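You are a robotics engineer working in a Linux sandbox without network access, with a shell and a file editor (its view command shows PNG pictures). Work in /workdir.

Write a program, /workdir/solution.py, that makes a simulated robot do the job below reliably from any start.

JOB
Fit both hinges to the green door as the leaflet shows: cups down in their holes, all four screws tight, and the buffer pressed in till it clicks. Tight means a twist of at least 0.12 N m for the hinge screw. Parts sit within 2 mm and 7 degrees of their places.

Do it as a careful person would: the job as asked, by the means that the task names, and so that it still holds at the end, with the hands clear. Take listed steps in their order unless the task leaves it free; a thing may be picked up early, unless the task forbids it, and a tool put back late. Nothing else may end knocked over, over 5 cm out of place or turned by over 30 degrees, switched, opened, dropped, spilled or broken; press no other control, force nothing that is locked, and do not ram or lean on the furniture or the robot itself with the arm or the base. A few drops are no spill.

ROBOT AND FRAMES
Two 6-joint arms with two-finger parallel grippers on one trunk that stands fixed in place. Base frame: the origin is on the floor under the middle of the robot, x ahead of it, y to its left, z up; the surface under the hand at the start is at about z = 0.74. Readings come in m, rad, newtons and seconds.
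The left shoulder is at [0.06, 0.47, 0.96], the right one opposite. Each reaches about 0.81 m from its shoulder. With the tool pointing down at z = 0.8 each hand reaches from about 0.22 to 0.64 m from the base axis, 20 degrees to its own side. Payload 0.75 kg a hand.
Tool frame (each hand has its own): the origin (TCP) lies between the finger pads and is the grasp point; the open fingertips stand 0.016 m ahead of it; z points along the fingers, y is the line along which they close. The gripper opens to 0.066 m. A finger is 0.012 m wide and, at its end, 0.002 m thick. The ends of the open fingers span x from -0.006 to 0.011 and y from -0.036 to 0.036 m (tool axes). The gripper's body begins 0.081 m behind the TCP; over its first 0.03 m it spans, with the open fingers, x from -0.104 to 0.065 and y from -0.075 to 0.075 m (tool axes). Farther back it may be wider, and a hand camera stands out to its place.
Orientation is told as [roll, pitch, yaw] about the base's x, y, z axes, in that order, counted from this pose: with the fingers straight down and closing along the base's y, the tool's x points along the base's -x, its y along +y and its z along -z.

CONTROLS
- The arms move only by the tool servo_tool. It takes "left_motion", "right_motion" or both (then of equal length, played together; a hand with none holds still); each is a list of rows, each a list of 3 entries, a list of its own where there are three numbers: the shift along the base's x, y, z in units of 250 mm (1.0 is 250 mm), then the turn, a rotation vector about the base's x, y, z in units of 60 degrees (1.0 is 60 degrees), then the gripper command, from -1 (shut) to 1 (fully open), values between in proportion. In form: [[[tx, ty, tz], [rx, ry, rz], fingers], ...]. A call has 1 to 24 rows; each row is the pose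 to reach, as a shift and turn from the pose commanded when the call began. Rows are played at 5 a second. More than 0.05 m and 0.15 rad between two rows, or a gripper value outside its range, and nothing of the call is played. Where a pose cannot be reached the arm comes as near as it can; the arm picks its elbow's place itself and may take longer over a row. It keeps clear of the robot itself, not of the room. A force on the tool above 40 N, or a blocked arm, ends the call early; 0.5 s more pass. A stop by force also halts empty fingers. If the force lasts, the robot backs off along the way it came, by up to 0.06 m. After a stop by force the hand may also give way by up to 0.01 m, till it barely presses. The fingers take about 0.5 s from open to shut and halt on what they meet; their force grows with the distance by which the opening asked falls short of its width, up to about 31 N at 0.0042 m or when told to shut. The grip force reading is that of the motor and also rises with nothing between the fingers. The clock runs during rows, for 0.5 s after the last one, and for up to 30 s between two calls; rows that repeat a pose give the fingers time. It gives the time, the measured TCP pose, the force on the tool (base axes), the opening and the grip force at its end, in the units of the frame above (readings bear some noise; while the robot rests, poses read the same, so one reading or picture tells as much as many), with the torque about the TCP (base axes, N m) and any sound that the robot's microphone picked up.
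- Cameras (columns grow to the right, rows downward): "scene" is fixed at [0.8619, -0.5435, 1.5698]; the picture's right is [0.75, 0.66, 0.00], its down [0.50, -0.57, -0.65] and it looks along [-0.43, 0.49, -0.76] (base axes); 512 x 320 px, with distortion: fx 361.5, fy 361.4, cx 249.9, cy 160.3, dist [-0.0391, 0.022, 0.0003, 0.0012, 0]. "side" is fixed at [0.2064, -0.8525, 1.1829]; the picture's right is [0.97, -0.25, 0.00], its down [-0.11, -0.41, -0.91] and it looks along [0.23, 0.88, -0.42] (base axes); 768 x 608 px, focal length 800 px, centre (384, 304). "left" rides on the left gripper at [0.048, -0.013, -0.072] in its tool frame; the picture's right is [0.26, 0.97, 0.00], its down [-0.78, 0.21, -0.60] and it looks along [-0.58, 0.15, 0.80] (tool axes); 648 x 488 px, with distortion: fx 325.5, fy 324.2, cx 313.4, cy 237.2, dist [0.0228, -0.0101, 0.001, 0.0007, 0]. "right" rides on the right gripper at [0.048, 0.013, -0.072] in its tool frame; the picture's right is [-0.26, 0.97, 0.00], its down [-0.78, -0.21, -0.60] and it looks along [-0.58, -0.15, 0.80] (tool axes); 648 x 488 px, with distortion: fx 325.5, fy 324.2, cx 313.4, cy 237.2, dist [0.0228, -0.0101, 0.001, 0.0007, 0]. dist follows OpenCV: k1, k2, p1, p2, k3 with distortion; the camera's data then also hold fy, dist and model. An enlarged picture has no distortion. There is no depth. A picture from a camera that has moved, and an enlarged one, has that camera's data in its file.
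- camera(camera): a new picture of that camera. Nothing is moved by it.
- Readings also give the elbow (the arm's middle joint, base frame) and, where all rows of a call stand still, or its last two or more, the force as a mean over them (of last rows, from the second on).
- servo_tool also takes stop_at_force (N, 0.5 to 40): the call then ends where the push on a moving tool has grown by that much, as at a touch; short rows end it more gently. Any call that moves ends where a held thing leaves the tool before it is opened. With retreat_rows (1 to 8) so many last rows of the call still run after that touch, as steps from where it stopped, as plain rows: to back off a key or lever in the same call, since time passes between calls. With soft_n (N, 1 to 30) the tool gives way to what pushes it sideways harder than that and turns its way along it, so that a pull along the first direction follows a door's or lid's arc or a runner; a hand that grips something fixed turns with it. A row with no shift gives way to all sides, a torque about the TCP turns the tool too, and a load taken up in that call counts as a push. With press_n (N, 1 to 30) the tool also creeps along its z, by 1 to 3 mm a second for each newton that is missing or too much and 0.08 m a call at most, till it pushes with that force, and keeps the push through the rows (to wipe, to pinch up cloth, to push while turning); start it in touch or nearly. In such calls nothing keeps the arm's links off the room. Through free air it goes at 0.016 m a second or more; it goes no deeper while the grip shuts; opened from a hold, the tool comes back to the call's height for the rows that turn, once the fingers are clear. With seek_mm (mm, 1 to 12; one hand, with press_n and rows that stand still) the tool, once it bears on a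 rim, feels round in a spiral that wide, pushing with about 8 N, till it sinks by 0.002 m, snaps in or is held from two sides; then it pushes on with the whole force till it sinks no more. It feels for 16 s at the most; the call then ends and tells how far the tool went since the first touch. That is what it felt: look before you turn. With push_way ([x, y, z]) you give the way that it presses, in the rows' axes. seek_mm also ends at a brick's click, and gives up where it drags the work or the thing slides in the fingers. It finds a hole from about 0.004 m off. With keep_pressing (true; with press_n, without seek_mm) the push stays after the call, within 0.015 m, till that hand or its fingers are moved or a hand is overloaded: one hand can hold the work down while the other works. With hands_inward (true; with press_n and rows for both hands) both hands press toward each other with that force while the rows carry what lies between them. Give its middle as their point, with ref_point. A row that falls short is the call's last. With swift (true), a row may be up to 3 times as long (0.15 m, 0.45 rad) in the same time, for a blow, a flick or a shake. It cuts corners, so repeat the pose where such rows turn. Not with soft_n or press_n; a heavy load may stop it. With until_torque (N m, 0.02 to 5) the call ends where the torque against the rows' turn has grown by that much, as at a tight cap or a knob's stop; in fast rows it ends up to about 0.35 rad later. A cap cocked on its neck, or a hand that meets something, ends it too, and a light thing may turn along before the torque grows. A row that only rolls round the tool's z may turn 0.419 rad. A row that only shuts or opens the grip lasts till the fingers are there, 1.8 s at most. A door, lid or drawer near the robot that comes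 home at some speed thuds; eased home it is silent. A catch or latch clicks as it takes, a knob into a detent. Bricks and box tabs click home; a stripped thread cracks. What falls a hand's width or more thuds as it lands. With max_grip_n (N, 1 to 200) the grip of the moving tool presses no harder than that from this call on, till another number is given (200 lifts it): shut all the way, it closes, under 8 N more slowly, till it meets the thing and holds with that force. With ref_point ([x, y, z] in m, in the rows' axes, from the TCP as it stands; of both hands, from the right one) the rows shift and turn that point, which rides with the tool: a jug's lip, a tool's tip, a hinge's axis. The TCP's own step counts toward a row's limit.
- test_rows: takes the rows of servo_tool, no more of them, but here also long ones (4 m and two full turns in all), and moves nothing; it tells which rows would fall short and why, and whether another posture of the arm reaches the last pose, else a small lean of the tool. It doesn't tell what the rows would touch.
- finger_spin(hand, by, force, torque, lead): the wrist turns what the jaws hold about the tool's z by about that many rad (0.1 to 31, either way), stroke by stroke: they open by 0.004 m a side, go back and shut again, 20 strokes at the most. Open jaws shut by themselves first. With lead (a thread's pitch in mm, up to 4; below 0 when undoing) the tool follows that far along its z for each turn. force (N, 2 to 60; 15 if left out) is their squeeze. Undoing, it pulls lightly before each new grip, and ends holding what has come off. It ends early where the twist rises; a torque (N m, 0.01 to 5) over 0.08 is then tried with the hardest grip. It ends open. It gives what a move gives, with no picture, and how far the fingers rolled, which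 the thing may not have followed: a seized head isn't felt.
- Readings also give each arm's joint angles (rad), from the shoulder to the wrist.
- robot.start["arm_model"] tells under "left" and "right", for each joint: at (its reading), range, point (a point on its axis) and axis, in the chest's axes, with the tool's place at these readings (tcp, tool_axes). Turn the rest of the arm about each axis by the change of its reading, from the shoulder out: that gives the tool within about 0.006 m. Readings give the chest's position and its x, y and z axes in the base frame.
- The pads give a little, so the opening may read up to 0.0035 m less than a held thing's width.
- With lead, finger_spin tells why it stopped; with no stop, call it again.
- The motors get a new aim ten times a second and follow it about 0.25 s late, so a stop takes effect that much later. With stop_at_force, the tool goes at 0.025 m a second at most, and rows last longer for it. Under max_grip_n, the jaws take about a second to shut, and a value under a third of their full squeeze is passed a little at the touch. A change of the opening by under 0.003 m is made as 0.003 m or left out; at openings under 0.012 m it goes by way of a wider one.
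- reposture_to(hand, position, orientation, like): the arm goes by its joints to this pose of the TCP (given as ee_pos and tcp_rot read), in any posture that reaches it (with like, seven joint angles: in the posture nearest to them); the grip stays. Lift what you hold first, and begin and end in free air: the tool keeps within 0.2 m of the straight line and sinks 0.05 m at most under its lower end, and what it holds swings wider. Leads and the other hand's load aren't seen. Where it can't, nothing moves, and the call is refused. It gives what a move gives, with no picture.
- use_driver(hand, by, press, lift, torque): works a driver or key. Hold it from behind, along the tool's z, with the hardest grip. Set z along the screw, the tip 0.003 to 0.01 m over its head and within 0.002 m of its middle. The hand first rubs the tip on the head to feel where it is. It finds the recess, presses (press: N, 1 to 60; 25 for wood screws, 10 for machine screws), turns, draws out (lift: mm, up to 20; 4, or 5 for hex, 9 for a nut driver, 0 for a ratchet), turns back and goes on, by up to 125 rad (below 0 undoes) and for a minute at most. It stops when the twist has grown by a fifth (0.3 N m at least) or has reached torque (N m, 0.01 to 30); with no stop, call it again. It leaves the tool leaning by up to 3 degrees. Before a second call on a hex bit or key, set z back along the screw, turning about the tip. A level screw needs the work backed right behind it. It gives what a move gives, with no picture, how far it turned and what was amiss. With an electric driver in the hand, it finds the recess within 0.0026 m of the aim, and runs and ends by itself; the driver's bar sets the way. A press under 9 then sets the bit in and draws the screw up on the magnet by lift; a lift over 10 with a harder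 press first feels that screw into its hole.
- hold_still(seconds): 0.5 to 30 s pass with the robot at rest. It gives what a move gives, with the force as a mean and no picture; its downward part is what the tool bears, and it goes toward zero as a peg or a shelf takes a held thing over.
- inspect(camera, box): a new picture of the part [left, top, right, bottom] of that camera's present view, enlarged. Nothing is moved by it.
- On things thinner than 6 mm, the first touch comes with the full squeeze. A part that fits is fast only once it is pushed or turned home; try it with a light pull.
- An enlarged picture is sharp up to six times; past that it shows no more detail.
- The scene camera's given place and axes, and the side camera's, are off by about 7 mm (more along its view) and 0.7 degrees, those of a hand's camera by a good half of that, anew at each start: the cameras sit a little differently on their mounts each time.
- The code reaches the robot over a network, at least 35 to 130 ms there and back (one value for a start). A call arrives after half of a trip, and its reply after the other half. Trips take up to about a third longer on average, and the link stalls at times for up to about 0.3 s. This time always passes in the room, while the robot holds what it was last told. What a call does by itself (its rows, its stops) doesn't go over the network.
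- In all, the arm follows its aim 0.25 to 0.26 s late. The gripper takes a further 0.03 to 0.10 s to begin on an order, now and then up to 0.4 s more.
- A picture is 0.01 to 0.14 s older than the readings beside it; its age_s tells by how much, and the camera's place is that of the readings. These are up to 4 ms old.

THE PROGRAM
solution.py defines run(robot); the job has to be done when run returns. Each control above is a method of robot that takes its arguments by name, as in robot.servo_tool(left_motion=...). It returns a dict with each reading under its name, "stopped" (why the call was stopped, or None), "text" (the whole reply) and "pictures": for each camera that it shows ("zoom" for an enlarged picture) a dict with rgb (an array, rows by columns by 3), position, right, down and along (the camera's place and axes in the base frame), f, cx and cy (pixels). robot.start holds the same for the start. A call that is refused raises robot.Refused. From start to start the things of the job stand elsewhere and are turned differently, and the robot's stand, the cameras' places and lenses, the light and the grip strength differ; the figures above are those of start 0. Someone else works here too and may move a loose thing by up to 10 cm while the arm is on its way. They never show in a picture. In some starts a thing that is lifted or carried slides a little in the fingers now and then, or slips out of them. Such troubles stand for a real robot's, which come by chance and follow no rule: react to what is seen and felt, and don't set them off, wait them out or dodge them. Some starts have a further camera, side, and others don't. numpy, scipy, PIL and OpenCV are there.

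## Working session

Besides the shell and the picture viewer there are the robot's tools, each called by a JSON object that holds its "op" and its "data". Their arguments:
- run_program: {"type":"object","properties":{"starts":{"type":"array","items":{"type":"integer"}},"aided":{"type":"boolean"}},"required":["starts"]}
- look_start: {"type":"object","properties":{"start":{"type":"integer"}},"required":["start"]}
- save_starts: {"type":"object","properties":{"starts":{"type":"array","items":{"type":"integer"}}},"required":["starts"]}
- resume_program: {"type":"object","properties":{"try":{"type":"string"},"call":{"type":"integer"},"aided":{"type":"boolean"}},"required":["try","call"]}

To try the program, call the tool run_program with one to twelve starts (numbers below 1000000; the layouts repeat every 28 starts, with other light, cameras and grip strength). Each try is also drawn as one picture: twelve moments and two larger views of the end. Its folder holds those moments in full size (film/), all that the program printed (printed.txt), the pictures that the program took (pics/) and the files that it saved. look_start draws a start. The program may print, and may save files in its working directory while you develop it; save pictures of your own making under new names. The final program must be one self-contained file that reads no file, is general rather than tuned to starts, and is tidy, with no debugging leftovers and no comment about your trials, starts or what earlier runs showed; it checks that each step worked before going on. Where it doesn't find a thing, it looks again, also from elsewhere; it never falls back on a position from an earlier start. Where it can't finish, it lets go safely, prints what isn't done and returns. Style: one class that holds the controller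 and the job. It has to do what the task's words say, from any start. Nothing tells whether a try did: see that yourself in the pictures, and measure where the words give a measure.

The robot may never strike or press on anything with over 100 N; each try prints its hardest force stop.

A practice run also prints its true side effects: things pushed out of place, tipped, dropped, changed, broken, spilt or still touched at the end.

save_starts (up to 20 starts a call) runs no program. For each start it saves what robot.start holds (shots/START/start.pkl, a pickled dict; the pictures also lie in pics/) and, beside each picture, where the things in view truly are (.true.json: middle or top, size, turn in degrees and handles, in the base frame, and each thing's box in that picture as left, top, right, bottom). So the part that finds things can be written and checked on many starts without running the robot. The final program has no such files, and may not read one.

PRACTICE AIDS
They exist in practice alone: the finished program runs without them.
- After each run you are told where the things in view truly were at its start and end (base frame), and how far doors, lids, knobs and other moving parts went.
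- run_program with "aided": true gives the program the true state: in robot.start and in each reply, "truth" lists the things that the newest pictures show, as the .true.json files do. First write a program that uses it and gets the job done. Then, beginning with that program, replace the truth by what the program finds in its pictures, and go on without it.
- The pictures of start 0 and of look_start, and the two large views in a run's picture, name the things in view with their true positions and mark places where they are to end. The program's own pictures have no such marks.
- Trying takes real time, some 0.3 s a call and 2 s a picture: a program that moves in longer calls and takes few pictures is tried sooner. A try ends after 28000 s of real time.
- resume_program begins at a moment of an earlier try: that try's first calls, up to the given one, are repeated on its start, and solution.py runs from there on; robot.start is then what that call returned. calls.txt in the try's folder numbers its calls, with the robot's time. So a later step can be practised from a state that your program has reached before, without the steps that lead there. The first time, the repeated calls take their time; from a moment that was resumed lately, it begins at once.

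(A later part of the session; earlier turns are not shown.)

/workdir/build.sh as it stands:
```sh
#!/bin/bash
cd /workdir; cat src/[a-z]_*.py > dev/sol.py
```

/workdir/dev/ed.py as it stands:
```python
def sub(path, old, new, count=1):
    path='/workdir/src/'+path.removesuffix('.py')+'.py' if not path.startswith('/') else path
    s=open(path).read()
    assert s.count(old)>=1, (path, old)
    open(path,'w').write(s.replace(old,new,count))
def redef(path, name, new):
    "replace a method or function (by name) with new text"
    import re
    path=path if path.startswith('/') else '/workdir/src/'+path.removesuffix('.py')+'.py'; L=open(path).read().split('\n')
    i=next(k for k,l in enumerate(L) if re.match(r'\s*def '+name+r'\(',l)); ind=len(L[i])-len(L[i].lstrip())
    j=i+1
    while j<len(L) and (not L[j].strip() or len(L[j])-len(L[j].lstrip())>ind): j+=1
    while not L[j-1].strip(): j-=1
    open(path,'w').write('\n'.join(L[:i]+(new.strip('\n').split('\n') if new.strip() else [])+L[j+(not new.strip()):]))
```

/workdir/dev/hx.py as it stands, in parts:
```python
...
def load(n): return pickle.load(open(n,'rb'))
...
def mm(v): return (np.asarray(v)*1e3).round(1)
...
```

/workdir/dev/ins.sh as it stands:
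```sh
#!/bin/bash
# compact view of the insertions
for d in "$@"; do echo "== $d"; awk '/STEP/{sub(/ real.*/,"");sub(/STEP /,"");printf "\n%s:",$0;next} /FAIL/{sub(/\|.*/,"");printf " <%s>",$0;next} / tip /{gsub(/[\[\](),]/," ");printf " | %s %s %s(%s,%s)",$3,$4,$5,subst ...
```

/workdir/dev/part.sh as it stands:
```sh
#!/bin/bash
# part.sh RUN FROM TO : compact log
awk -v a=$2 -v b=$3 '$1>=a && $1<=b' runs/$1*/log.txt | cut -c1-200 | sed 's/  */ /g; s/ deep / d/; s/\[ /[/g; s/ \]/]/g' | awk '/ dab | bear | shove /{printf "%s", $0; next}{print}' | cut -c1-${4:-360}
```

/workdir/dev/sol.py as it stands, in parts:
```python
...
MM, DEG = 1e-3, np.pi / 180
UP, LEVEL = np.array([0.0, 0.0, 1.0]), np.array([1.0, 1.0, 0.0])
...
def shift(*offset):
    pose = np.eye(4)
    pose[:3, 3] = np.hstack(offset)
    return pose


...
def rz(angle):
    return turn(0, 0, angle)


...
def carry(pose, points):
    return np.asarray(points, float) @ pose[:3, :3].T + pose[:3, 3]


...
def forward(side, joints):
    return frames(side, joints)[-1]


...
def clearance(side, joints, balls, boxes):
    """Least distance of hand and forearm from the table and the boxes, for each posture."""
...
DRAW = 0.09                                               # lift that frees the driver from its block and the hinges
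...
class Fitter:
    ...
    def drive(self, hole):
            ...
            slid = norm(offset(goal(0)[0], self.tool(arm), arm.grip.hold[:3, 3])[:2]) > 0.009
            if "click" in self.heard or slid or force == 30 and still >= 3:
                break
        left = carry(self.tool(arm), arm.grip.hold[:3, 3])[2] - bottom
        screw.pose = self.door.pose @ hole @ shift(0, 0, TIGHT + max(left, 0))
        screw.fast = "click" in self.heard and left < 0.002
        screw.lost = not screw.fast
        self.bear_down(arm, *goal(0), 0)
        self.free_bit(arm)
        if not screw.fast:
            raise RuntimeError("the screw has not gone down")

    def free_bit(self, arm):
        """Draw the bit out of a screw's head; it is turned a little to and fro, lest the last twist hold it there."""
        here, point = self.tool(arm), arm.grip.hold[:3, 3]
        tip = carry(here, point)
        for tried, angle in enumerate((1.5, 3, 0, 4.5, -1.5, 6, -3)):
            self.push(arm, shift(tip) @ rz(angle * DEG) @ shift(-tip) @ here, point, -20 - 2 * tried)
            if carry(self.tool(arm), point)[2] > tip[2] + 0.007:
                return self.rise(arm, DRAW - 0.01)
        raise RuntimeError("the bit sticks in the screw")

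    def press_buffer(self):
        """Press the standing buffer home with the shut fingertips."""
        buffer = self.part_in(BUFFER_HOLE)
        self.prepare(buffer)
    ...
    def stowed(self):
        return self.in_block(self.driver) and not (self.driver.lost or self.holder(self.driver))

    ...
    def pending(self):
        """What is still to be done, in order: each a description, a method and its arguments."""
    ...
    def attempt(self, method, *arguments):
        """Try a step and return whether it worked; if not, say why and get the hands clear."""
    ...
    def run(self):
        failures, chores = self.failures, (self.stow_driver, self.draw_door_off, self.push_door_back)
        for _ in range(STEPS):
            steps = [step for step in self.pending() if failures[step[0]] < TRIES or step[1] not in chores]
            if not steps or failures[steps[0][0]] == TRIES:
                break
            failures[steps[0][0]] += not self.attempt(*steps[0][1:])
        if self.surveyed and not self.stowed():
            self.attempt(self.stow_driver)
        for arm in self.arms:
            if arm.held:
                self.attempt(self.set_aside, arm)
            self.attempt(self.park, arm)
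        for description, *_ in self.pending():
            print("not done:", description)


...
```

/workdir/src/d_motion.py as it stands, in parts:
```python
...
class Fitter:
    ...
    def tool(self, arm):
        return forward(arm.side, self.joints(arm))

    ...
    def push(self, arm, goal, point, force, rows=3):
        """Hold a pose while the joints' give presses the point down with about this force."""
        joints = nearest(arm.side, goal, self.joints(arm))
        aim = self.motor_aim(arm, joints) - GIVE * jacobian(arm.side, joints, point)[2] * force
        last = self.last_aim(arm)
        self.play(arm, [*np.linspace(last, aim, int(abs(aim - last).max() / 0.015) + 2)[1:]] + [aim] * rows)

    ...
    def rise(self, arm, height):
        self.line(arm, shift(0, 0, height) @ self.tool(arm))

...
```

```bash
cd /workdir; dev/ins.sh runs/064_start* | grep -v "tighten\|survey\|draw\|put the\|press the\|shift\|hinge" | cut -c1-330; dev/part.sh 064_start200 376 411 170
```

```text
== runs/064_start174

  0 find the parts and the tools g t=0:
203 set screw 3 stand t=503: R gl0.6 | -17.9 -0.6 -0.(67,1) | -1.5 3.8 2.8(69,2) | 2.9 0.1 2.(69,1) | -0.6 0.1 -0.4(66,0) stands=True
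260 set screw 1 stand t=623: <260 FAIL no grip brings the screw to its place >
261 set screw 1 stand t=629: R gr0.73 | -19.5 0.7 0.(67,3) | -2.3 0. 3.1(7,2) | 0.4 0.4 -0.5(66,0) stands=True
312 set screw 4 stand t=729: R gl0.6 | -16.8 -2.4 0.(67,0) | 0.2 1.9 3.7(7,1) | 0. -2.4 1.7(68,1) | 1.9 -0.9 -0.4(66,0) stands=True
374 set screw 2 stand t=857: gr0.53 | -16.4 0.5 -0.(67,5) | -0.2 -1.6 4.2(71,5) | 2.9 0.3 2.1(69,5) | -0.2 2.1 2.(69,5) | -0.5 -2.7 2.(69,4) | -0.3 2.6 2.2(69,5) | 0.8 1.6 1.9(69,5) | 0.3 1.2 2.(69,5) | -0.2 -0.2 -0.9(66,0) stands=True
534 set the buffer stand t=1145: gr0.71 | 21.8 0.7 0.(68,2) | 0.5 -0. 6.3(75,4) | 0.2 -0. -4.8(64,2) stands=True
576  park t=1221:
576  park t=1221:
== runs/064_start200

  0 find the parts and the tools g t=0:
195 set screw 3 stand t=496: gr0.53 gl0.67 | -19. -1.6 -0.(67,1) | -0.3 -0.5 3.8(7,0) | -0.5 -0.1 0.9(67,1) on | -0.5 0. -0.4(66,0) stands=True
255 set screw 1 stand t=626: R gr0.53 | -16.4 1. 0.(67,2) | -0.4 0.4 3.5(7,1) | -0.6 -1.7 1.6(68,2) | -1. 0.6 -0.1(66,6) stands=True
311 set screw 4 stand t=741: gr0.53 gl0.67 | -15.2 -2.6 -0.(67,3) | -0.6 -1.1 4.7(71,4) | 0.2 0.4 -0.5(66,0) stands=True
366 set screw 2 stand t=855: gr0.67 | -17.9 0.5 -0.(67,4) | -0.5 0.4 7.1(74,4) <392 FAIL the screw left the fingers >
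393 see whether a screw is in its hole look_again t=912: stands=False stands=False
406 set screw 2 stand t=948: <411 FAIL no grip brings the screw to its place >
412 set screw 2 stand t=966: <414 FAIL no grip brings the screw to its place >
415 set screw 2 stand t=971: <417 FAIL no grip brings the screw to its place >
447 set screw 2 stand t=1035: <449 FAIL no grip brings the screw to its place >
480 set screw 2 stand t=1100: <482 FAIL no grip brings the screw to its place >
585 set screw 2 stand t=1291: <598 FAIL no grip brings the screw to its place >
599 set screw 2 stand t=1321: <601 FAIL no grip brings the screw to its place >
602 set screw 2 stand t=1326: <604 FAIL no grip brings the screw to its place >
605 set screw 2 stand t=1332: <607 FAIL no grip brings the screw to its place >
608 set screw 2 stand t=1337: <610 FAIL no grip brings the screw to its place >
611 set screw 2 stand t=1342: <613 FAIL no grip brings the screw to its place >
658  park t=1432:
658  park t=1432:
== runs/064_start204

  0 find the parts and the tools g t=0:
272 set screw 3 stand t=655: gr0.53 gl0.6 | -17. -0.4 0.(67,0) | -1. 0.5 4.3(7,1) | -0.6 0.2 -0.4(66,0) stands=True
329 set screw 1 stand t=777: gr0.53 | -17.5 1. 0.(67,3) | -0.8 -0.2 3.2(7,2) | 0.5 0.4 -0.9(66,0) stands=True
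361 set screw 4 stand t=843: R gl0.53 | -17.6 -1.1 0.(66,0) | 0.8 0.6 3.3(7,1) | 0.4 -0.2 -0.8(66,0) stands=True
410 set screw 2 stand t=942: gr0.53 | -18.2 -0.2 -0.(67,0) | 0.9 0.3 5.7(72,1) | 1.1 0.4 -1.1(66,0) stands=True
682 set the buffer stand t=1449: R gr0.64 | 19.1 3.8 0.(68,2) | 1.9 -0.7 5.2(74,2) | 0.2 1. -4.1(64,2) stands=True
746  park t=1570:
746  park t=1570:
== runs/064_start206

  0 find the parts and the tools g t=0:
170 set screw 3 stand t=436: R gl0.67 | -15.7 0.2 -0.(67,3) | -1.4 -0.5 5.7(72,3) | 0.5 -4.9 1.1(69,13) | -2. 2.5 2.8(71,2) | 1.4 -0.2 0.5(69,4) <269 FAIL the screw does not find its hole >
301 set screw 3 stand t=676: gl0.67 | -15.3 0.4 -0.(67,3) | -0.5 1.5 3.8(71,4) | 0.6 -1.5 1.2(68,4) | 0.3 -0.7 1.2(68,5) on | 0.8 -0.8 1.1(68,4) | -0. 0.4 1.2(68,4) on | 3. 2.3 -1.4(66,0) stands=True
339 set screw 1 stand t=740: <339 FAIL no grip brings the screw to its place >
340 set screw 1 stand t=745: gr0.53 | -17.4 0. 0.(67,3) | 1.6 -0.4 4.2(71,2) | 1. 0.5 -1.1(66,0) stands=True
372 set screw 4 stand t=810: R gl0.53 | -15. -2.2 -0.(67,3) | -1.7 -0.4 3.5(7,3) | 0. 0.6 -0.6(66,0) stands=True
445 set screw 2 stand t=960: gr0.6 gl0.6 | -16.8 -1.6 0.(67,3) | -0.3 0.4 5.(72,2) | 1.6 -1.5 -1.1(66,0) stands=True
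655 set the buffer stand t=1364: R gl0.71 | 21.2 -3.2 0.(68,2) | -0. 0.2 4.1(73,0) | -0.1 -1.5 -0.2(68,2) | 0.4 1.1 -1.8(67,0) stands=True
724  park t=1498:
727  park t=1506:
== runs/064_start215

  0 find the parts and the tools g t=0:
216 set screw 3 stand t=546: <216 FAIL no grip brings the screw to its place >
217 set screw 3 stand t=550: gr0.53 gl0.6 | -24.4 -0.1 0.(67,3) | 9.5 0.5 4.7(71,3) | -0.2 0.3 -0.8(66,0) stands=True
275 set screw 1 stand t=684: R gr0.53 | -16.4 1.9 0.(67,3) | -4.5 -0.6 2.1(69,3) | 1.6 0.3 1.4(68,3) | -1.2 -0.8 1.4(68,6) | 2.2 1.6 -1.(66,0) stands=True
330 set screw 4 stand t=794: gl0.53 | -13.2 -2.5 0.(67,4) | -1.4 -0.4 1.9(68,0) | 1.4 0.9 1.9(68,3) | -1.5 -1. -0.5(66,0) stands=True
368 set screw 2 stand t=875: gr0.6 | -17.2 1.2 0.(67,0) | -1. 0. 4.2(71,1) | -0.3 -0.3 -0.5(66,0) stands=True
565 set the buffer stand t=1250: R gr0.71 | 18.7 3.1 0.(68,1) | 1.5 -1.5 3.6(72,1) | -0.6 -0.3 -4.3(64,1) stands=True
632  park t=1381:
632  park t=1381:
== runs/064_start221

  0 find the parts and the tools g t=0:
296 set screw 3 stand t=758: R <309 FAIL the screw left the fingers >
310 set screw 3 stand t=793: <317 FAIL no grip brings the screw to its place >
318 set screw 3 stand t=809: <320 FAIL no grip brings the screw to its place >
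321 set screw 3 stand t=814: gr0.6 | -18. -0.5 0.(67,1) | -1.8 0.1 3.9(71,1) | 0. -0.9 0.4(67,2) stands=True
370 set screw 1 stand t=903: gr0.53 | -15.5 2.8 -0.(67,2) | -0.3 -1.2 4.5(72,1) | -0.2 -1.2 -1.(66,0) stands=True
401 set screw 4 stand t=970: R <420 FAIL the screw left the fingers >
421 set screw 4 stand t=1030: gl0.53 | -17.8 -1.7 0.(67,3) | -0.5 0.3 5.5(72,3) | 1.4 -1.2 -1.6(66,0) stands=True
458 set screw 2 stand t=1104: gr0.53 | -16.1 0.3 -0.(67,4) | 0.9 -0.4 5.6(73,2) | 1.8 -1.3 -1.3(66,0) stands=True
628 set the buffer stand t=1407: R gr0.71 | 16.8 1.4 -0.(68,1) | -0.1 -0.7 4.8(73,1) | -0.4 0.7 -3.5(65,1) stands=True
691  park t=1528:
691  park t=1528:
376 dab [-0.3 0.7 0.9] d0.002 377 shut w 9.6
379 hold True 0.61 w 9.6 [-1.2 -1.3 0.7] [0.6 0.5 1.3] pic 88
382 hold True 0.71 w 9.6 [-0.4 -2.8 -0.1] [0.5 0.6 1.5] pic 89
383 door True 0.69 [502.3 2.9] 0.11 hinge 0.8 [1.0, 0.0] pic 90
385 dab [0.1 -1. -0.] d0 386 dab [0. 0.4 -0.2] d0 387 dab [1.2 0.7 0.2] d0.003 388 hold True 0.70 w 9.6 [-0.2 -3. -0.3] [0.6 0.6 1.5] pic 91
388 door True 0.68 [502.3 3.2] 0.11 hinge 1.7 [1.0, 0.0] pic 91
388 tip [-17.9 0.5 -0.] ([0.586, -0.091, 0.767], 4)
389 dab [0.6 1.2 0.7] d0 390 dab [-0.7 -0.3 2.4] d0 391 hold True 0.69 w 9.6 [-0.2 -3.6 -0.2] [0.5 0.6 1.5] pic 92
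391 door True 0.72 [502.1 2.8] 0.14 hinge 0.8 [1.0, 0.0] pic 92
391 tip [-0.5 0.4 7.1] ([0.603, -0.092, 0.774], 4)
392 FAIL the screw left the fingers | ('stopped in row 8 (right hand): the held thing left the tool; the commanded pose is now the measured one', 0.066, 0.0)
393 STEP see whether a screw is in its hole look_again t=912 real=940
395 take_aim False
397 door True 0.66 [502.1 2.4] 0.13 hinge 0.9 [0.0, 0.0] pic 93
397 stands False 0.00 [-0. -0.] [-0. 0. -0.] ([0.603, -0.14, 0.766], 0) pic 93
403 door True 0.81 [500.8 2.7] 0.09 pic 95
403 door True 0.81 [500.9 2.5] 0.08 pic 95
406 door True 0.65 [502.1 4.2] -0.00 hinge -0.1 [0.0, 0.0] pic 96
406 stands False 0.01 [-0. -0.2] [-0.1 0. -0.] ([0.603, -0.14, 0.766], 0) pic 96
406 STEP set screw 2 stand t=948 real=977
409 examine screw [598. -87. 761.] False 0.27
411 examine screw [725. -45. 743.] True 0.94
411 FAIL no grip brings the screw to its place | 
```

```bash
cd /workdir; cat > dev/t25.py <<'E'
import re,glob,sys
for f in sorted(sum([glob.glob(f'runs/{r}*/log.txt') for r in sys.argv[1:]],[])):
    L=open(f,errors='ignore').read().split('\n')
    for i,l in enumerate(L):
        if 'FAIL the screw left' in l:
            prev=[re.sub(r'\s+',' ',x)[:60] for x in L[max(0,i-4):i] if 'door' not in x]
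            nxt=next((re.sub(r'\s+',' ',x) for x in L[i:i+60] if 'examine screw' in x and 'True' in x or 'stands True' in x),'')
            print(f.split('/')[1].replace('_start','/'),l.split()[0],re.sub(r'stopped in |; the commanded.*one|the held thing ','',l.split('|')[1])[:60],'<<',' ; '.join(prev[-2:]),'>>',nxt[4:48])
E
python dev/t25.py 054 055 056 057 060 061 062 064 | cut -c1-260
```

```text
054/50 222  ('row 3 (right hand): left the tool', 0.066, 0.0) << 217 hold True 0.70 w 9.4 [0.2 1.4 1.1] [ 0.3 0.3 -0.7] ROUGH ; 221 hold True 0.61 w 9.4 [0.6 1.8 1. ] [ 1.4 0.5 -0.5] ROUGH >> examine screw [438. -15. 761.] True 0.80
054/50 380  ('row 5 (left hand): left the tool', 0.0, 0.066) << 376 shut w 9.6 ; 378 hold True 0.70 w 9.6 [ 1.8 0. -1.1] [-2. 0. 1.3] pic 89 >> examine screw [575. 5. 761.] True 0.81
055/52 471  ('row 18 (right hand): left the tool', 0.066, 0.0) << 468 shut w 9.6 ; 470 hold True 0.76 w 9.6 [-0.7 1.8 -2.7] [0.9 0.2 1.5] ROUGH >> examine screw [500. -20. 761.] True 0.76
055/55 224  ('row 13 (left hand): left the tool', 0.0, 0.0656) << 221 shut w 9.5 ; 223 hold True 0.53 w 9.5 [-1.5 -1. 2. ] [ 1.3 0.3 -0.7] pic  >> examine screw [550. -30. 761.] True 0.87
056/81 362  ('row 4 (right hand): left the tool', 0.0661, 0.0) << 358 hold True 0.52 w 9.5 [-0.4 -1.2 1. ] [ 0.1 -0.1 -3.2] RO ; 361 hold True 0.58 w 9.5 [ -0.2 -25.3 -2.3] [-0.6 -0.3 -3.1] >> examine screw [ 475. -235. 761.] True 0.83
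056/81 493  ('row 8 (right hand): left the tool', 0.0658, 0.0) << 492 hold True 0.63 w 9.5 [ 0.7 -5.9 -1.7] [ 1.4 -0.4 -0.9] p ; 492 tip [ 0.4 -0.1 4. ] ([0.614, -0.136, 0.77], 5) >> examine screw [ 655. -105. 743.] True 0.74
057/62 517  ('row 7 (right hand): left the tool', 0.066, 0.0) << 514 hold True 0.75 w 9.5 [-10. -11.2 4.5] [-0.2 0.5 1.7] pic ; 516 dab [-1. 0.2 -1.4] deep 0  >> examine screw [ 417. -161. 761.] True 0.69
057/66 264  ('row 7 (right hand): left the tool', 0.0656, 0.0) << 261 hold True 0.49 w 9.5 [-6. 10. 2.5] [0. 0.6 1.5] pic 61 ; 263 hold True 0.69 w 9.5 [-4.1 -3.1 0.5] [0.4 0.6 1.7] pic 6 >> examine screw [355. 70. 761.] True 0.86
057/66 380  ('row 15 (right hand): left the tool', 0.066, 0.0) << 377 shut w 9.6 ; 379 hold True 0.50 w 9.5 [-1.4 -0.4 0.7] [-0.1 0.5 0.5] pic  >> examine screw [ 340. -360. 743.] True 0.89
060/122 460  ('row 8 (left hand): left the tool', 0.0, 0.0658) << 457 shut w 9.6 ; 459 hold True 0.82 w 9.6 [ 0.9 -0.9 -0.4] [-1.8 -0.1 2.5] pi >> examine screw [436. 197. 761.] True 0.60
060/90 406  ('row 24 (left hand): left the tool', 0.0, 0.0655) << 404 hold False 0.26 w 9.2 [-0.5 -2.8 0.1] [-0.2 0.2 0.2] pic ; 404 tip None ([0.601, 0.083, 0.776], 63) >> examine screw [450. -35. 761.] True 0.69
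062/159 374  ('row 8 (right hand): left the tool', 0.066, 0.0) << 373 hold True 0.71 w 9.5 [-0.2 -3.1 0.4] [0.1 0. 3.2] pic 86 ; 373 tip [ 0.3 -0.2 5. ] ([0.653, -0.091, 0.772], 0) >> examine screw [645. -84. 761.] True 0.65
062/159 444  ('row 23 (right hand): left the tool', 0.066, 0.0) << 441 shut w 3.5 ; 443 hold False 0.15 w 3.5 [0. 0.5 0. ] [3.2 0. 1. ] ROUGH pi >> examine screw [ 440. -135. 761.] True 0.61
062/193 434  ('row 16 (left hand): left the tool', 0.0, 0.0661) << 431 shut w 9.6 ; 433 hold True 0.68 w 9.6 [-2.1 -2.3 1.7] [-0.6 -0.2 0.2] pic >> examine screw [485. 15. 761.] True 0.76
062/193 486  ('row 7 (right hand): left the tool', 0.0661, 0.0) << 481 shut w 9.6 ; 483 hold True 0.66 w 9.6 [ 1. -3.1 -1.2] [ 1.1 -0.2 -1.7] pi >> examine screw [ 560. -150. 761.] True 0.81
062/92 113  ('row 20 (right hand): left the tool', 0.066, 0.0) << 110 shut w 9.6 ; 112 hold True 0.59 w 9.6 [ 0.3 -1.1 -0.1] [ 0.9 0.2 -1.2] RO >> 
064/200 392  ('row 8 (right hand): left the tool', 0.066, 0.0) << 391 hold True 0.69 w 9.6 [-0.2 -3.6 -0.2] [0.5 0.6 1.5] pic  ; 391 tip [-0.5 0.4 7.1] ([0.603, -0.092, 0.774], 4) >> examine screw [725. -45. 743.] True 0.94
064/221 309  ('row 12 (right hand): left the tool', 0.066, 0.0) << 306 shut w 9.5 ; 308 hold True 0.72 w 9.5 [-0.4 2.6 -2.3] [ 0.7 -0.3 -1.6] RO >> examine screw [ 615. -250. 743.] True 0.79
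064/221 420  ('row 24 (right hand): left the tool', 0.066, 0.0) << 415 shut w 9.6 ; 417 hold False 0.29 w 9.6 [ 0. 0.1 -0. ] [ 0.8 -0. 1.1] ROUG >> examine screw [437. -33. 761.] True 0.77
```

```bash
cd /workdir; dev/part.sh 064_start174 508 535 210; ls runs/064_start174/stop*; python - <<'E'
import sys; sys.path.insert(0,'/workdir/dev')
from hx import *
st=load(glob.glob('/workdir/runs/064_start174/stop*')[0])
print(st.text[:300]); print(st.q0.round(2),st.q1.round(2))
for q in st.path[:14]: print(q.round(2),mm(forward(st.side,q)[:3,3]),mm(clearance(st.side,q[None],st.balls,st.boxes)))
print(mm(forward(st.side,st.q0)[:3,3]),mm(forward(st.side,st.q1)[:3,3]))
E
```

```text
508 dab [0.8 -0.4 -2.4] d0.003 509 bear 14 sank 2.7 [-1.3 -1. -5.1] F [1.8, 2.5, 1.8] 0.06510 bear 18 sank 2.0 [-0.6 -0.7 -7.1] F [0.4, 2.2, 4.0] 0.0511 bear 22 sank 3.1 [-1.9 -1.2 -10.2] F [0.2, -0.7, 9.3] 0.1
516 pull -22 [3.7 2.4 0.7 -1.4 -14.9 6.9] F [4.1, 5.7, -16.2] [-0.35, 0.25, -0.09]
517 pull -24 [6.7 0.9 10.5 10.3 -20.7 1.2] F [4.0, 5.0, -11.2] [-0.04, -0.03, -0.01]
518 STEP put the driver back stow_driver t=1117 real=1354
519 FAIL the right arm was stopped: stopped in row 7 (right hand): the arm was blocked; the commanded pose is now the measured one | 
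520 STEP put the driver back stow_driver t=1121 real=1360
522 take_aim False
523 hold True 0.75 w 41.6 [-1.8 1.7 0.8] [2.3 0.9 -2.7] pic 120
525 dab [-1.7 0.8 -4.4] d0 526 dab [-0.3 0.3 -1.1] d0 527 dab [0.2 1.1 -4.9] d0.008 528 dab [0.1 0.4 -8.4] d0.008 534 refine driver True 0.50 moved 5 axis 1 spin 2 pic 122
534 STEP set the buffer stand t=1145 real=1390
534 grip buffer right fine z [0.71 0. -0.71] x [-0.7 0. -0.7] q [0.8 0.4 2.4 -1. 0.9 -0.4]
runs/064_start174/stop519.pkl
t: 1119.0
left_ee_pos: [0.2381, 0.4544, 1.0615]
left_tcp_rot: [0.051, -0.408, -0.208]
left_wrist_force: [0.1, 0.5, 0.1]
left_ft_torque: [0.0, 0.02, -0.03]
left_width: 0.066
left_grip_force: 0.0
left_joint angles: [0.094, -0.894, 0.0, 2.297, -0.007, 1.328, -0.103]
left_elbow: [-0.1361, 0.4881, 1.1941
[ 0.86  1.1   0.59 -0.88  0.37 -2.21] [ 0.89  1.1   0.6  -0.93  0.47 -2.09]
[ 0.87  1.07  0.59 -0.89  0.4  -2.19] [601.5  79.7 957.1] [25.7]
[ 0.88  1.05  0.59 -0.89  0.41 -2.17] [600.   79.3 970. ] [27.6]
[ 0.88  1.03  0.6  -0.9   0.43 -2.16] [598.3  78.7 983. ] [30.1]
[ 0.88  1.01  0.6  -0.91  0.45 -2.14] [596.4  77.9 995.9] [36.7]
[ 0.89  0.98  0.6  -0.91  0.47 -2.12] [ 593.3   76.3 1015.3] [51.5]
[ 0.9   0.96  0.6  -0.92  0.49 -2.1 ] [ 591.1   75.  1028.1] [63.]
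[ 0.9   0.94  0.6  -0.93  0.51 -2.07] [ 587.5   72.6 1047.4] [144.8]
[ 0.91  0.89  0.61 -0.94  0.55 -2.03] [ 580.9   67.6 1079.1] [177.3]
[ 0.93  0.83  0.61 -0.96  0.6  -1.99] [ 571.8   59.7 1116.7] [216.3]
[ 0.93  0.83  0.61 -0.96  0.6  -1.99] [ 571.8   59.7 1116.7] [216.3]
[ 0.88  0.79  0.64 -0.99  0.7  -1.91] [ 597.3   11.6 1122.5] [222.4]
[ 0.84  0.76  0.67 -1.02  0.79 -1.85] [ 615.7  -33.6 1128.5] [228.8]
[ 0.79  0.72  0.7  -1.04  0.88 -1.78] [ 629.7  -80.  1135. ] [225.2]
[ 0.75  0.69  0.72 -1.07  0.96 -1.72] [ 639.1 -127.1 1142.2] [220.1]
[603.6  79.8 937.6] [594.1  77.5 924.3]
```

```bash
cd /workdir; sed -n '/^SIDES\|^SHOULDER/,$p' src/a_geometry.py
```

```text
SIDES = {"left": 1, "right": -1}
SHOULDER = np.array([0.06, 0.47, 0.96])
ELBOW, FOREARM, HAND = np.array([0.05955, 0.0, 0.3]), 0.3, 0.1997
ELBOW_SET = np.arctan2(ELBOW[0], ELBOW[2])
LOWEST = np.array([-3.054, -1.815, 0.035, -3.054, -1.8326, -3.054])
HIGHEST = np.array([3.054, 1.2217, 3.1067, 3.054, 2.199, 3.054])
JOINT_AXES = (2, 1, 1, 2, 1, 2)
MASSES = ((0.8, (0.02, 0, 0.2)), (0.32, (0, 0, 0.1)), (0.41, (0, 0, 0.05)),
          (0.12, (0, 0, 0.05)), (0.6, (-0.015, 0, -0.095)))
GIVE = np.array([3, 3.05, 2.8, 5, 5, 5]) * 1e-3          # rad per N m at each joint
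PARKED = np.array([0.1, -0.9, 2.3, 0.0, 1.3, 0.0])
DOWN = ry(np.pi)                                         # the tool with its fingers down
CAMERA = {"left": twist([-0.5439, -0.4187, 1.2643, 0.04828, -0.01277, -0.07266]),
          "right": twist([-0.4485, -0.5827, 1.7593, 0.04824, 0.01277, -0.07203])}
OPEN, PAD = 0.066, 0.0035                                # widest opening; pads' middle in x
BODY = [(shift(-0.03, 0, 0.805), np.array([0.22, 0.66, 0.035]))] + [
    (shift(0.06, y, 0.9), np.array([0.08, 0.08, 0.1])) for y in (-0.47, 0.47)]


def senses(side):
    return np.array([-side, 1, 1, -side, 1, -side])


def frames(side, joints):
    """Poses of the six links for any stack of joint angles; the last one is the tool."""
    angles = np.asarray(joints) * senses(side)
    origins = (SHOULDER * [1, side, 1], 0 * UP, ELBOW, 0.2 * UP, 0.1 * UP, HAND * UP)
    pose, poses = np.eye(4), []
    for j, (axis, origin) in enumerate(zip(JOINT_AXES, origins)):
        link = np.tile(shift(origin), angles.shape[:-1] + (1, 1))
        a, b = (axis + 1) % 3, (axis + 2) % 3
        link[..., a, a] = link[..., b, b] = np.cos(angles[..., j])
        link[..., b, a] = np.sin(angles[..., j])
        link[..., a, b] = -link[..., b, a]
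        pose = pose @ link
        poses.append(pose)
    return poses


def forward(side, joints):
    return frames(side, joints)[-1]


def jacobian(side, joints, point=(0, 0, 0), link=5):
    poses = np.array(frames(side, joints))
    axes = poses[range(6), :3, JOINT_AXES] * senses(side)[:, None]
    axes[link + 1:] = 0
    return np.hstack([np.cross(axes, carry(poses[link], point) - poses[:, :3, 3]), axes]).T


def gravity(side, joints, load):
    """Torque of the arm's own weight and its load about each joint."""
    masses = [*enumerate(MASSES, 1), (5, (load, (0, 0, 0)))]
    return sum(-9.81 * m * jacobian(side, joints, at, link)[2] for link, (m, at) in masses)


def nearest(side, tool, joints):
    """Joint angles for a tool pose close to the given ones."""
    for _ in range(6):
        jac = jacobian(side, joints)
        error = offset(forward(side, joints), tool)
        joints = joints + np.linalg.solve(jac.T @ jac + 1e-6 * np.eye(6), jac.T @ error)
    return joints


def inverse(side, tools):
    """Both wrist postures for a stack of tool poses, and how awkward each one is."""
    x, y, z = np.moveaxis(tools[..., :3, 3] - HAND * tools[..., :3, 2] - SHOULDER * [1, side, 1], -1, 0)
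    upper, waist = norm(ELBOW), np.arctan2(y, x)
    bend = np.arccos(np.clip((x * x + y * y + z * z - upper ** 2 - FOREARM ** 2) / (2 * upper * FOREARM), -1, 1))
    lift = np.arctan2(np.hypot(x, y), z) - np.arctan2(FOREARM * np.sin(bend), upper + FOREARM * np.cos(bend))
    c, s, cp, sp = np.cos(waist), np.sin(waist), np.cos(lift + bend), np.sin(lift + bend)
    forearm = np.stack([c * cp, s * cp, -sp, -s, c, 0 * c, c * sp, s * sp, cp], -1).reshape(x.shape + (3, 3))
    m = forearm @ tools[..., :3, :3]
    joints = np.array([np.stack([waist, lift - ELBOW_SET, bend + ELBOW_SET,
                                 np.arctan2(k * m[..., 1, 2], k * m[..., 0, 2]),
                                 k * np.arccos(np.clip(m[..., 2, 2], -1, 1)),
                                 np.arctan2(k * m[..., 2, 1], -k * m[..., 2, 0])], -1)
                       for k in (1, -1)]) * senses(side)
    room = (np.minimum(joints - LOWEST, HIGHEST - joints) + [0, 0.1, 1, 0, 0, 0]).min(-1)
    strain = (shortfall(bend, 1.0, 0.4) * 2 + shortfall(np.pi - bend, 0.9, 0.5)
              + shortfall(room, 0.4, 0.14) + shortfall(abs(joints[..., 4]), 0.5, 0.22))
    return joints, strain


def shortfall(value, easy, least):
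    """Cost that is zero above easy, one at least and infinite below it."""
    return np.where(value < least, np.inf, (np.maximum(easy - value, 0) / (easy - least)) ** 2)


def hand_balls(opening):
    """Spheres (x, y, z, radius) in the tool frame that cover the fingers, gripper and camera."""
    balls = [[tip + (root - tip) * f, s * (opening / 2 + 0.001 + 0.016 * f), 0.015 - 0.069 * f, 0.0002 + 0.0145 * f]
             for s in (1, -1) for tip, root in ((-0.001, -0.02), (0.008, 0.021))
             for f in (0, 0.07, 0.15, 0.25, 0.38, 0.52, 0.68, 0.85, 1)]
    balls += [[x, s * (opening / 2 + 0.017), -0.069, 0.019] for x in (-0.01, 0.01) for s in (1, -1)]
    balls += [[x, y, -0.09, 0.023] for x in (-0.007, 0.007) for y in np.linspace(-0.064, 0.064, 8)]
    balls += [[0.052, y, -0.086, 0.021] for y in (-0.013, 0.013)]
    balls += [[x, y, z, 0.024] for x, z in ((-0.098, -0.117), (-0.076, -0.128), (-0.052, -0.128))
              for y in (-0.01, 0.01)]
    return np.array(balls + [[-0.008, 0, -0.118, 0.035], [0, 0, -0.155, 0.037], [0, 0, -0.195, 0.039]])


def spread(poses, balls):
    return balls[:, :3] @ np.swapaxes(poses[..., :3, :3], -1, -2) + poses[..., None, :3, 3]


def clearance(side, joints, balls, boxes):
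    """Least distance of hand and forearm from the table and the boxes, for each posture."""
    poses = frames(side, joints)
    forearm = np.array([[0, 0, z, 0.036] for z in np.arange(0.04, 0.29, 0.04)])
    points = np.concatenate([spread(poses[5], balls), spread(poses[2], forearm)], -2)
    radii = np.r_[balls[:, 3], forearm[:, 3]]
    distance = points[..., 2] - TABLE
    for pose, half in BODY + boxes:
        close = ((points - pose[:3, 3]) ** 2).sum(-1) < (norm(half) + 0.08) ** 2
        distance[close] = np.minimum(distance[close], box_distance(points[close], pose, half))
    return (distance - radii).min(-1)


def between(a, b, step):
    """Postures on the way from a to b; while the wrist is nearly straight, only its pitch moves."""
    pitch = np.linspace(a[4], b[4], 100)
    progress = np.r_[0, np.cumsum(np.clip(abs(pitch[1:]) - 0.11, 1e-4, 0.15))]
    path = a + np.outer(progress / progress[-1], b - a)
    path[:, 4] = pitch
    length = np.r_[0, np.cumsum(abs(np.diff(path, axis=0)).max(1) + 1e-9)]
    marks = np.linspace(0, length[-1], int(length[-1] / step) + 2)[1:]
    return np.array([np.interp(marks, length, angles) for angles in path.T]).T


def paced(side, corners, balls, room):
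    """Postures, one a row, along a path: slow where there is little room, and resting at its corners."""
    rows = []
    for a, b in zip(corners, corners[1:]):
        path = np.vstack([a, between(a, b, 0.01)])
        sweeps = norm(np.diff(spread(forward(side, path), balls), axis=0), axis=2).max(1)
        allowed = np.clip(0.6 * minimum_filter1d(room(path[1:]), 15), 0.015, 0.07)
        times = np.cumsum(np.maximum(sweeps / allowed, abs(np.diff(path, axis=0)).max(1) / 0.09))
        rows += [*path[1 + np.searchsorted(times, np.arange(1, times[-1]))], b, b]
    return rows[:-1]


def route(start, goal, room, rng, margin=0.03):
    """Corners of a free path in joint space, found with two random trees, or None."""
    ends = np.array([start, goal])
    tight = room(ends) - 0.002

    def free(a, b):
        joints = between(a, b, 0.02)
        needed = (tight + 0.09 * abs(joints[:, None] - ends).max(2)).min(1)
        return (room(joints) > np.minimum(needed, margin)).all()

    def branch(tree, i):
        return [] if i < 0 else branch(tree, tree[i][1]) + [tree[i][0]]

    if free(start, goal):
        return [start, goal]
    trees = [[(start, -1)], [(goal, -1)]]
    for count in range(1200):
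        scatter = rng.normal(0, 0.15 + count / 1000, 6) * [0.5, 1, 1, 1, 1, 1] - [0, 0.15, 0.1, 0, 0, 0]
        new = np.clip(start + (goal - start) * rng.random() + scatter, LOWEST + 0.15, HIGHEST - 0.15)
        new[2] = np.clip(new[2], 0.6, 2.75)
        for second, tree in enumerate(trees[::1 - 2 * (count % 2)]):
            i = np.argmin(norm([node - new for node, _ in tree], axis=1))
            step = new - tree[i][0]
            new = new if second else tree[i][0] + step * min(1, 0.6 / abs(step).max())
            new[4] = np.copysign(max(abs(new[4]), 0.3), new[4])
            if not free(tree[i][0], new):
                break
            tree.append((new, i))
        else:
            path = branch(trees[0], len(trees[0]) - 1) + branch(trees[1], len(trees[1]) - 1)[-2::-1]
            corners = [0]
            while corners[-1] < len(path) - 1:
                i = corners[-1]
                corners.append(next(j for j in range(len(path) - 1, i, -1) if j == i + 1 or free(path[i], path[j])))
            return [path[i] for i in corners]
    return None
```

```bash
cd /workdir; cat > dev/t26.py <<'E'
import re,glob,sys
for f in sorted(sum([glob.glob(f'runs/{r}*/log.txt') for r in sys.argv[1:]],[])):
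    out=[]
    for blk in open(f,errors='ignore').read().split('STEP'):
        if 'tighten' in blk[:30]:
            p=re.findall(r'pull (-\d+) \[([^\]]*)\] F \[([^\]]*)\]',blk)
            if p: out.append(' '.join('%.0f(%.0f)'%(float(a.split()[2]),float(b.split(',')[2])) for _,a,b in p))
    if out: print(f.split('/')[1].replace('_start','/'),' | '.join(out))
E
python dev/t26.py 057 060 061 062 064
```

```text
057/56 26(-5) | 3(-12) 3(-10) 40(-4) | 0(-10) 30(-6) | 31(-5) | 26(-4) | 23(-5)
057/69 23(-6) | 24(-6) | 33(-4) | 25(-5) | 22(-6)
057/71 28(-5) | 26(-6) | 32(-7) | 26(-6) | 24(-5) | 23(-6)
060/102 24(-5) | 21(-5) | 23(-5) | 34(-7) | 22(-6)
060/157 26(-5) | 29(-6) | 26(-5) | 29(-6) | 24(-5) | 20(-6)
060/72 30(-6) | 28(-4) | 22(-4) | 20(-4)
060/90 21(-6) | 25(-4) | 24(-5) | 31(-5) | 33(-5)
061/103 25(-6) | 26(-6) | 28(-6) | 24(-5)
061/135 28(-5) | 26(-5) | 22(-5) | 18(-5)
061/140 24(-6) | 29(-6) | 28(-6) | 24(-4)
061/165 24(-6) | 23(-5) | 26(-6) | 4(-11) 8(-12) | 1(-11) 1(-14) 10(-10)
062/132 22(-5) | 22(-5) | 1(-10) 35(-5) | 31(-6)
062/159 25(-5) | 24(-7) | 26(-4) | 28(-5) | 21(-5)
062/174 21(-5)
062/193 20(-5) | 21(-6) | 1(-10) 0(-10) 35(-6) | 4(-10) 3(-12) 9(-10)
064/174 24(-5) | 24(-6) | 26(-6) | 1(-14) 1(-16) 10(-11)
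064/200 23(-5) | 32(-5) | 14(-6)
064/204 26(-5) | 28(-4) | 28(-6) | 28(-5)
064/206 26(-4) | 0(-11) -0(-10) 38(-4) | 21(-5) | 17(-5)
064/215 26(-6) | 26(-5) | 28(-6) | 25(-6)
064/221 19(-6) | 21(-6) | 0(-10) 3(-10) 35(-5) | 4(-10) 8(-11)
```

```bash
cd /workdir; python - <<'E'
import re,glob,sys
for f in sorted(sum([glob.glob(f'runs/{r}*/log.txt') for r in ('057','061','062','064')],[])):
    for blk in open(f,errors='ignore').read().split('STEP'):
        if 'tighten' in blk[:30]:
            p=[re.sub(r'\s+',' ',l) for l in blk.split('\n') if ' pull ' in l]
            if len(p)>1:
                b=[re.sub(r'\s+',' ',l) for l in blk.split('\n') if ' bear ' in l]
                print(f.split('/')[1],blk[:17]); print('   ',b[-2][:100]); print('   ',b[-1][:100])
                for l in p: print('      ',l)
E
```

```text
057_start56  tighten screw 1 
    487 bear 30 sank 0.3 [-2.3 -9.1 -8. ] F [-5.1, -3.2, 16.7] -0.02
    488 bear 0 sank 0.0 [-4.4 -2. -0. ] F [-1.1, -0.4, -2.1] 0.0
       489 pull -20 [ 0.4 2.1 3. 2.8 0.9 -6. ] F [7.3, 8.2, -12.4] [0.0, 0.01, -0.09]
       490 pull -22 [ 0.9 3.2 2.8 -6.9 -4.1 -3.8] F [8.8, 9.7, -10.4] [-0.03, 0.06, -0.08]
       491 pull -24 [ 10.1 4.5 40.1 31.1 -48.2 -2.9] F [-1.0, -2.0, -4.0] [0.04, -0.01, 0.07]
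057_start56  tighten screw 1 
    531 bear 30 sank 3.8 [ -1.1 -1.2 -11.9] F [1.2, 0.1, 14.0] 0.32 heard: click
    532 bear 0 sank 0.0 [-1.3 -1.2 -1.5] F [-1.0, 0.3, -2.3] 0.07
       533 pull -20 [ 1. -0.1 0.4 -9.1 -2.6 -3. ] F [2.9, 5.2, -10.0] [-0.21, 0.44, -0.01]
       534 pull -22 [ 10. 9.3 30.5 29.5 -44.5 1.3] F [4.0, 5.4, -5.5] [0.01, 0.03, -0.09]
061_start165  tighten screw 3 
    609 bear 30 sank 1.6 [ -1.1 -0.6 -12.8] F [2.4, 3.1, 14.1] 0.27 heard: click
    610 bear 0 sank -0.6 [-0.7 -1. -1.3] F [1.0, 0.2, -3.4] 0.2
       611 pull -20 [ 2.4 2.8 4.1 3.1 -17.9 -2.8] F [7.6, 8.7, -10.8] [-0.05, 0.09, 0.01]
       612 pull -22 [ 6.3 5.6 8.4 13. -32.1 -2.9] F [10.2, 10.7, -12.0] [-0.01, -0.04, -0.07]
061_start165  tighten screw 4 
    628 bear 26 sank 4.7 [ -3.7 -2.4 -12.5] F [0.5, 1.0, 11.6] 0.3 heard: click
    629 bear 0 sank -0.1 [-2.5 -2. -1.1] F [2.2, 2.3, -2.4] 0.08
       630 pull -20 [ 1.4 0.3 0.6 -1.5 -12.1 -5.7] F [6.7, 7.6, -11.0] [-0.31, 0.25, -0.02]
       631 pull -22 [ 2.9 1.6 1.3 0.2 -15.8 -7.2] F [11.1, 10.7, -13.6] [-0.14, 0.07, -0.07]
       632 pull -24 [ 5.4 -0.9 10.3 11.3 -13.6 -10.9] F [5.9, 5.3, -10.3] [-0.02, 0.08, 0.07]
062_start132  tighten screw 3 
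    539 bear 30 sank 4.6 [ -2.8 0.7 -13.8] F [1.7, 1.4, 13.4] 0.64 heard: click
    540 bear 0 sank -0.3 [-3. 0.1 -2.7] F [-1.3, -0.9, -2.5] 0.22
       541 pull -20 [ 3.2 0.3 1.1 -3.2 -5.7 -4.2] F [3.5, 6.3, -9.9] [-0.32, 0.3, -0.06]
       542 pull -22 [ 9.9 10.7 35. 36. -43.6 -0. ] F [4.0, 5.3, -5.2] [-0.01, 0.03, -0.05]
062_start193  tighten screw 3 
    592 bear 30 sank 2.6 [ -1.7 -1.4 -12.9] F [0.7, 1.1, 15.7] 0.33 heard: click
    593 bear 0 sank -0.5 [-2.4 -1.9 -1.2] F [-0.7, -2.9, -2.9] 0.41
       594 pull -20 [ 3.4 0.7 0.8 -5.8 -14.4 -3.7] F [4.5, 6.7, -10.1] [-0.27, 0.13, -0.01]
       595 pull -22 [ 5.1 1. 0.3 -8.1 -16. -11.5] F [6.9, 9.6, -10.3] [-0.25, 0.16, -0.05]
       596 pull -24 [ 11.7 4.9 34.6 38.3 -40.8 -7.2] F [0.2, 0.2, -5.5] [0.0, 0.03, 0.1]
062_start193  tighten screw 4 
    611 bear 30 sank 1.9 [ -2.2 -2.6 -12.9] F [-0.8, -1.1, 16.1] 0.33 heard: click
    612 bear 0 sank -0.1 [-1.9 -2.3 -1.6] F [-2.3, -2.7, -2.5] 0.37
       613 pull -20 [ 3.5 3.2 4. 4.4 -19. -0.2] F [5.5, 7.7, -10.0] [-0.03, -0.02, -0.04]
       614 pull -22 [ 2.1 6. 2.9 7.8 -16.4 -1.4] F [6.4, 7.5, -11.9] [-0.01, -0.01, -0.04]
       615 pull -24 [ 8. -0.4 9.4 10.2 -18.9 -1.1] F [4.5, 4.8, -10.1] [0.01, 0.0, 0.06]
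064_start174  tighten screw 4 
    513 bear 30 sank 0.6 [ 0.9 0.3 -15.4] F [1.1, 0.4, 15.7] 0.19 heard: click
    514 bear 0 sank -0.9 [-0.6 0.3 -3.4] F [0.9, 1.3, -3.9] 0.37
       515 pull -20 [ 3. 1.5 0.7 1.2 -15.2 4.2] F [5.6, 7.1, -14.3] [-0.17, 0.07, -0.04]
       516 pull -22 [ 3.7 2.4 0.7 -1.4 -14.9 6.9] F [4.1, 5.7, -16.2] [-0.35, 0.25, -0.09]
       517 pull -24 [ 6.7 0.9 10.5 10.3 -20.7 1.2] F [4.0, 5.0, -11.2] [-0.04, -0.03, -0.01]
064_start206  tighten screw 2 
    555 bear 30 sank 3.2 [ -1.3 0.2 -13. ] F [-0.4, -1.0, 15.5] 0.33 heard: click
    556 bear 0 sank -0.0 [-2. 0.3 -1.8] F [-0.4, 1.6, -2.7] 0.35
       557 pull -20 [ 2.7 -0.1 0.1 -7.8 -8.9 -4. ] F [5.3, 7.5, -11.1] [-0.27, 0.26, -0.04]
       558 pull -22 [ 5.4 0.2 -0.4 -17. -18.7 -3.6] F [8.2, 10.1, -10.3] [-0.38, 0.29, -0.02]
       559 pull -24 [ 12.8 7.1 37.6 38.5 -45.8 -3.7] F [-0.8, -0.8, -4.3] [-0.01, 0.0, 0.04]
064_start221  tighten screw 3 
    561 bear 30 sank 2.5 [ -1.2 -0.7 -13.8] F [2.3, 2.2, 14.7] 0.48 heard: click
    562 bear 0 sank -0.4 [-2. -1.5 -2.1] F [-0.6, -1.1, -2.1] 0.29
       563 pull -20 [ 1.9 0.6 0.5 -9.5 -8.3 -4.3] F [3.2, 6.1, -10.2] [-0.28, 0.43, -0.02]
       564 pull -22 [ 4.3 3.7 2.9 -7. -21.9 -3.5] F [7.8, 10.8, -10.1] [-0.1, 0.06, -0.09]
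       565 pull -24 [ 12.6 4.4 35. 35.5 -44.4 -1.6] F [-0.1, -0.4, -4.8] [0.03, 0.06, 0.07]
064_start221  tighten screw 4 
    581 bear 30 sank 2.0 [ -1.9 -1.1 -12.1] F [-2.1, -2.9, 16.5] 0.17 heard: click
    582 bear 0 sank -0.3 [-1.6 -1.6 -0.3] F [-0.8, -1.5, -2.8] 0.29
       583 pull -20 [ 2. 2.9 3.6 6.8 -7.7 -5.4] F [4.0, 4.6, -9.9] [0.01, 0.02, 0.01]
       584 pull -22 [ 4.4 7.6 7.7 15.3 -21.9 -4.4] F [7.8, 9.2, -10.6] [-0.04, -0.03, -0.05]
```

```bash
cd /workdir; cat > /tmp/e2.py <<'E'
import sys; sys.path.insert(0,'/workdir/dev')
from ed import *
redef('g_job','free_bit','''
    def free_bit(self, arm):
        """Draw the bit out of a screw's head, too gently to lift the door; it is eased to and fro where it binds."""
        here, point = self.tool(arm), arm.grip.hold[:3, 3]
        tip, aside = carry(here, point), 0 * UP
        for tried, angle in enumerate((1.5, 3, 0, 4.5, -1.5, 6, -3) * 2):
            self.push(arm, shift(tip + aside) @ rz(angle * DEG) @ shift(-tip) @ here, point, -22 if tried else -20)
            moved = carry(self.tool(arm), point) - tip
            if moved[2] > 0.0125:
                return self.rise(arm, DRAW - moved[2])
            aside = np.clip(aside - 0.7 * moved * LEVEL, -0.008, 0.008)
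        raise RuntimeError("the bit sticks in the screw")
''')
sub('g_job','''        if self.surveyed and not self.stowed():
            self.attempt(self.stow_driver)
''','''        for _, method, *_ in self.pending():
            if method in (self.stow_driver, self.push_door_back):
                self.attempt(method)
''')
E
python /tmp/e2.py && ./build.sh
```

```text
(no output)
```

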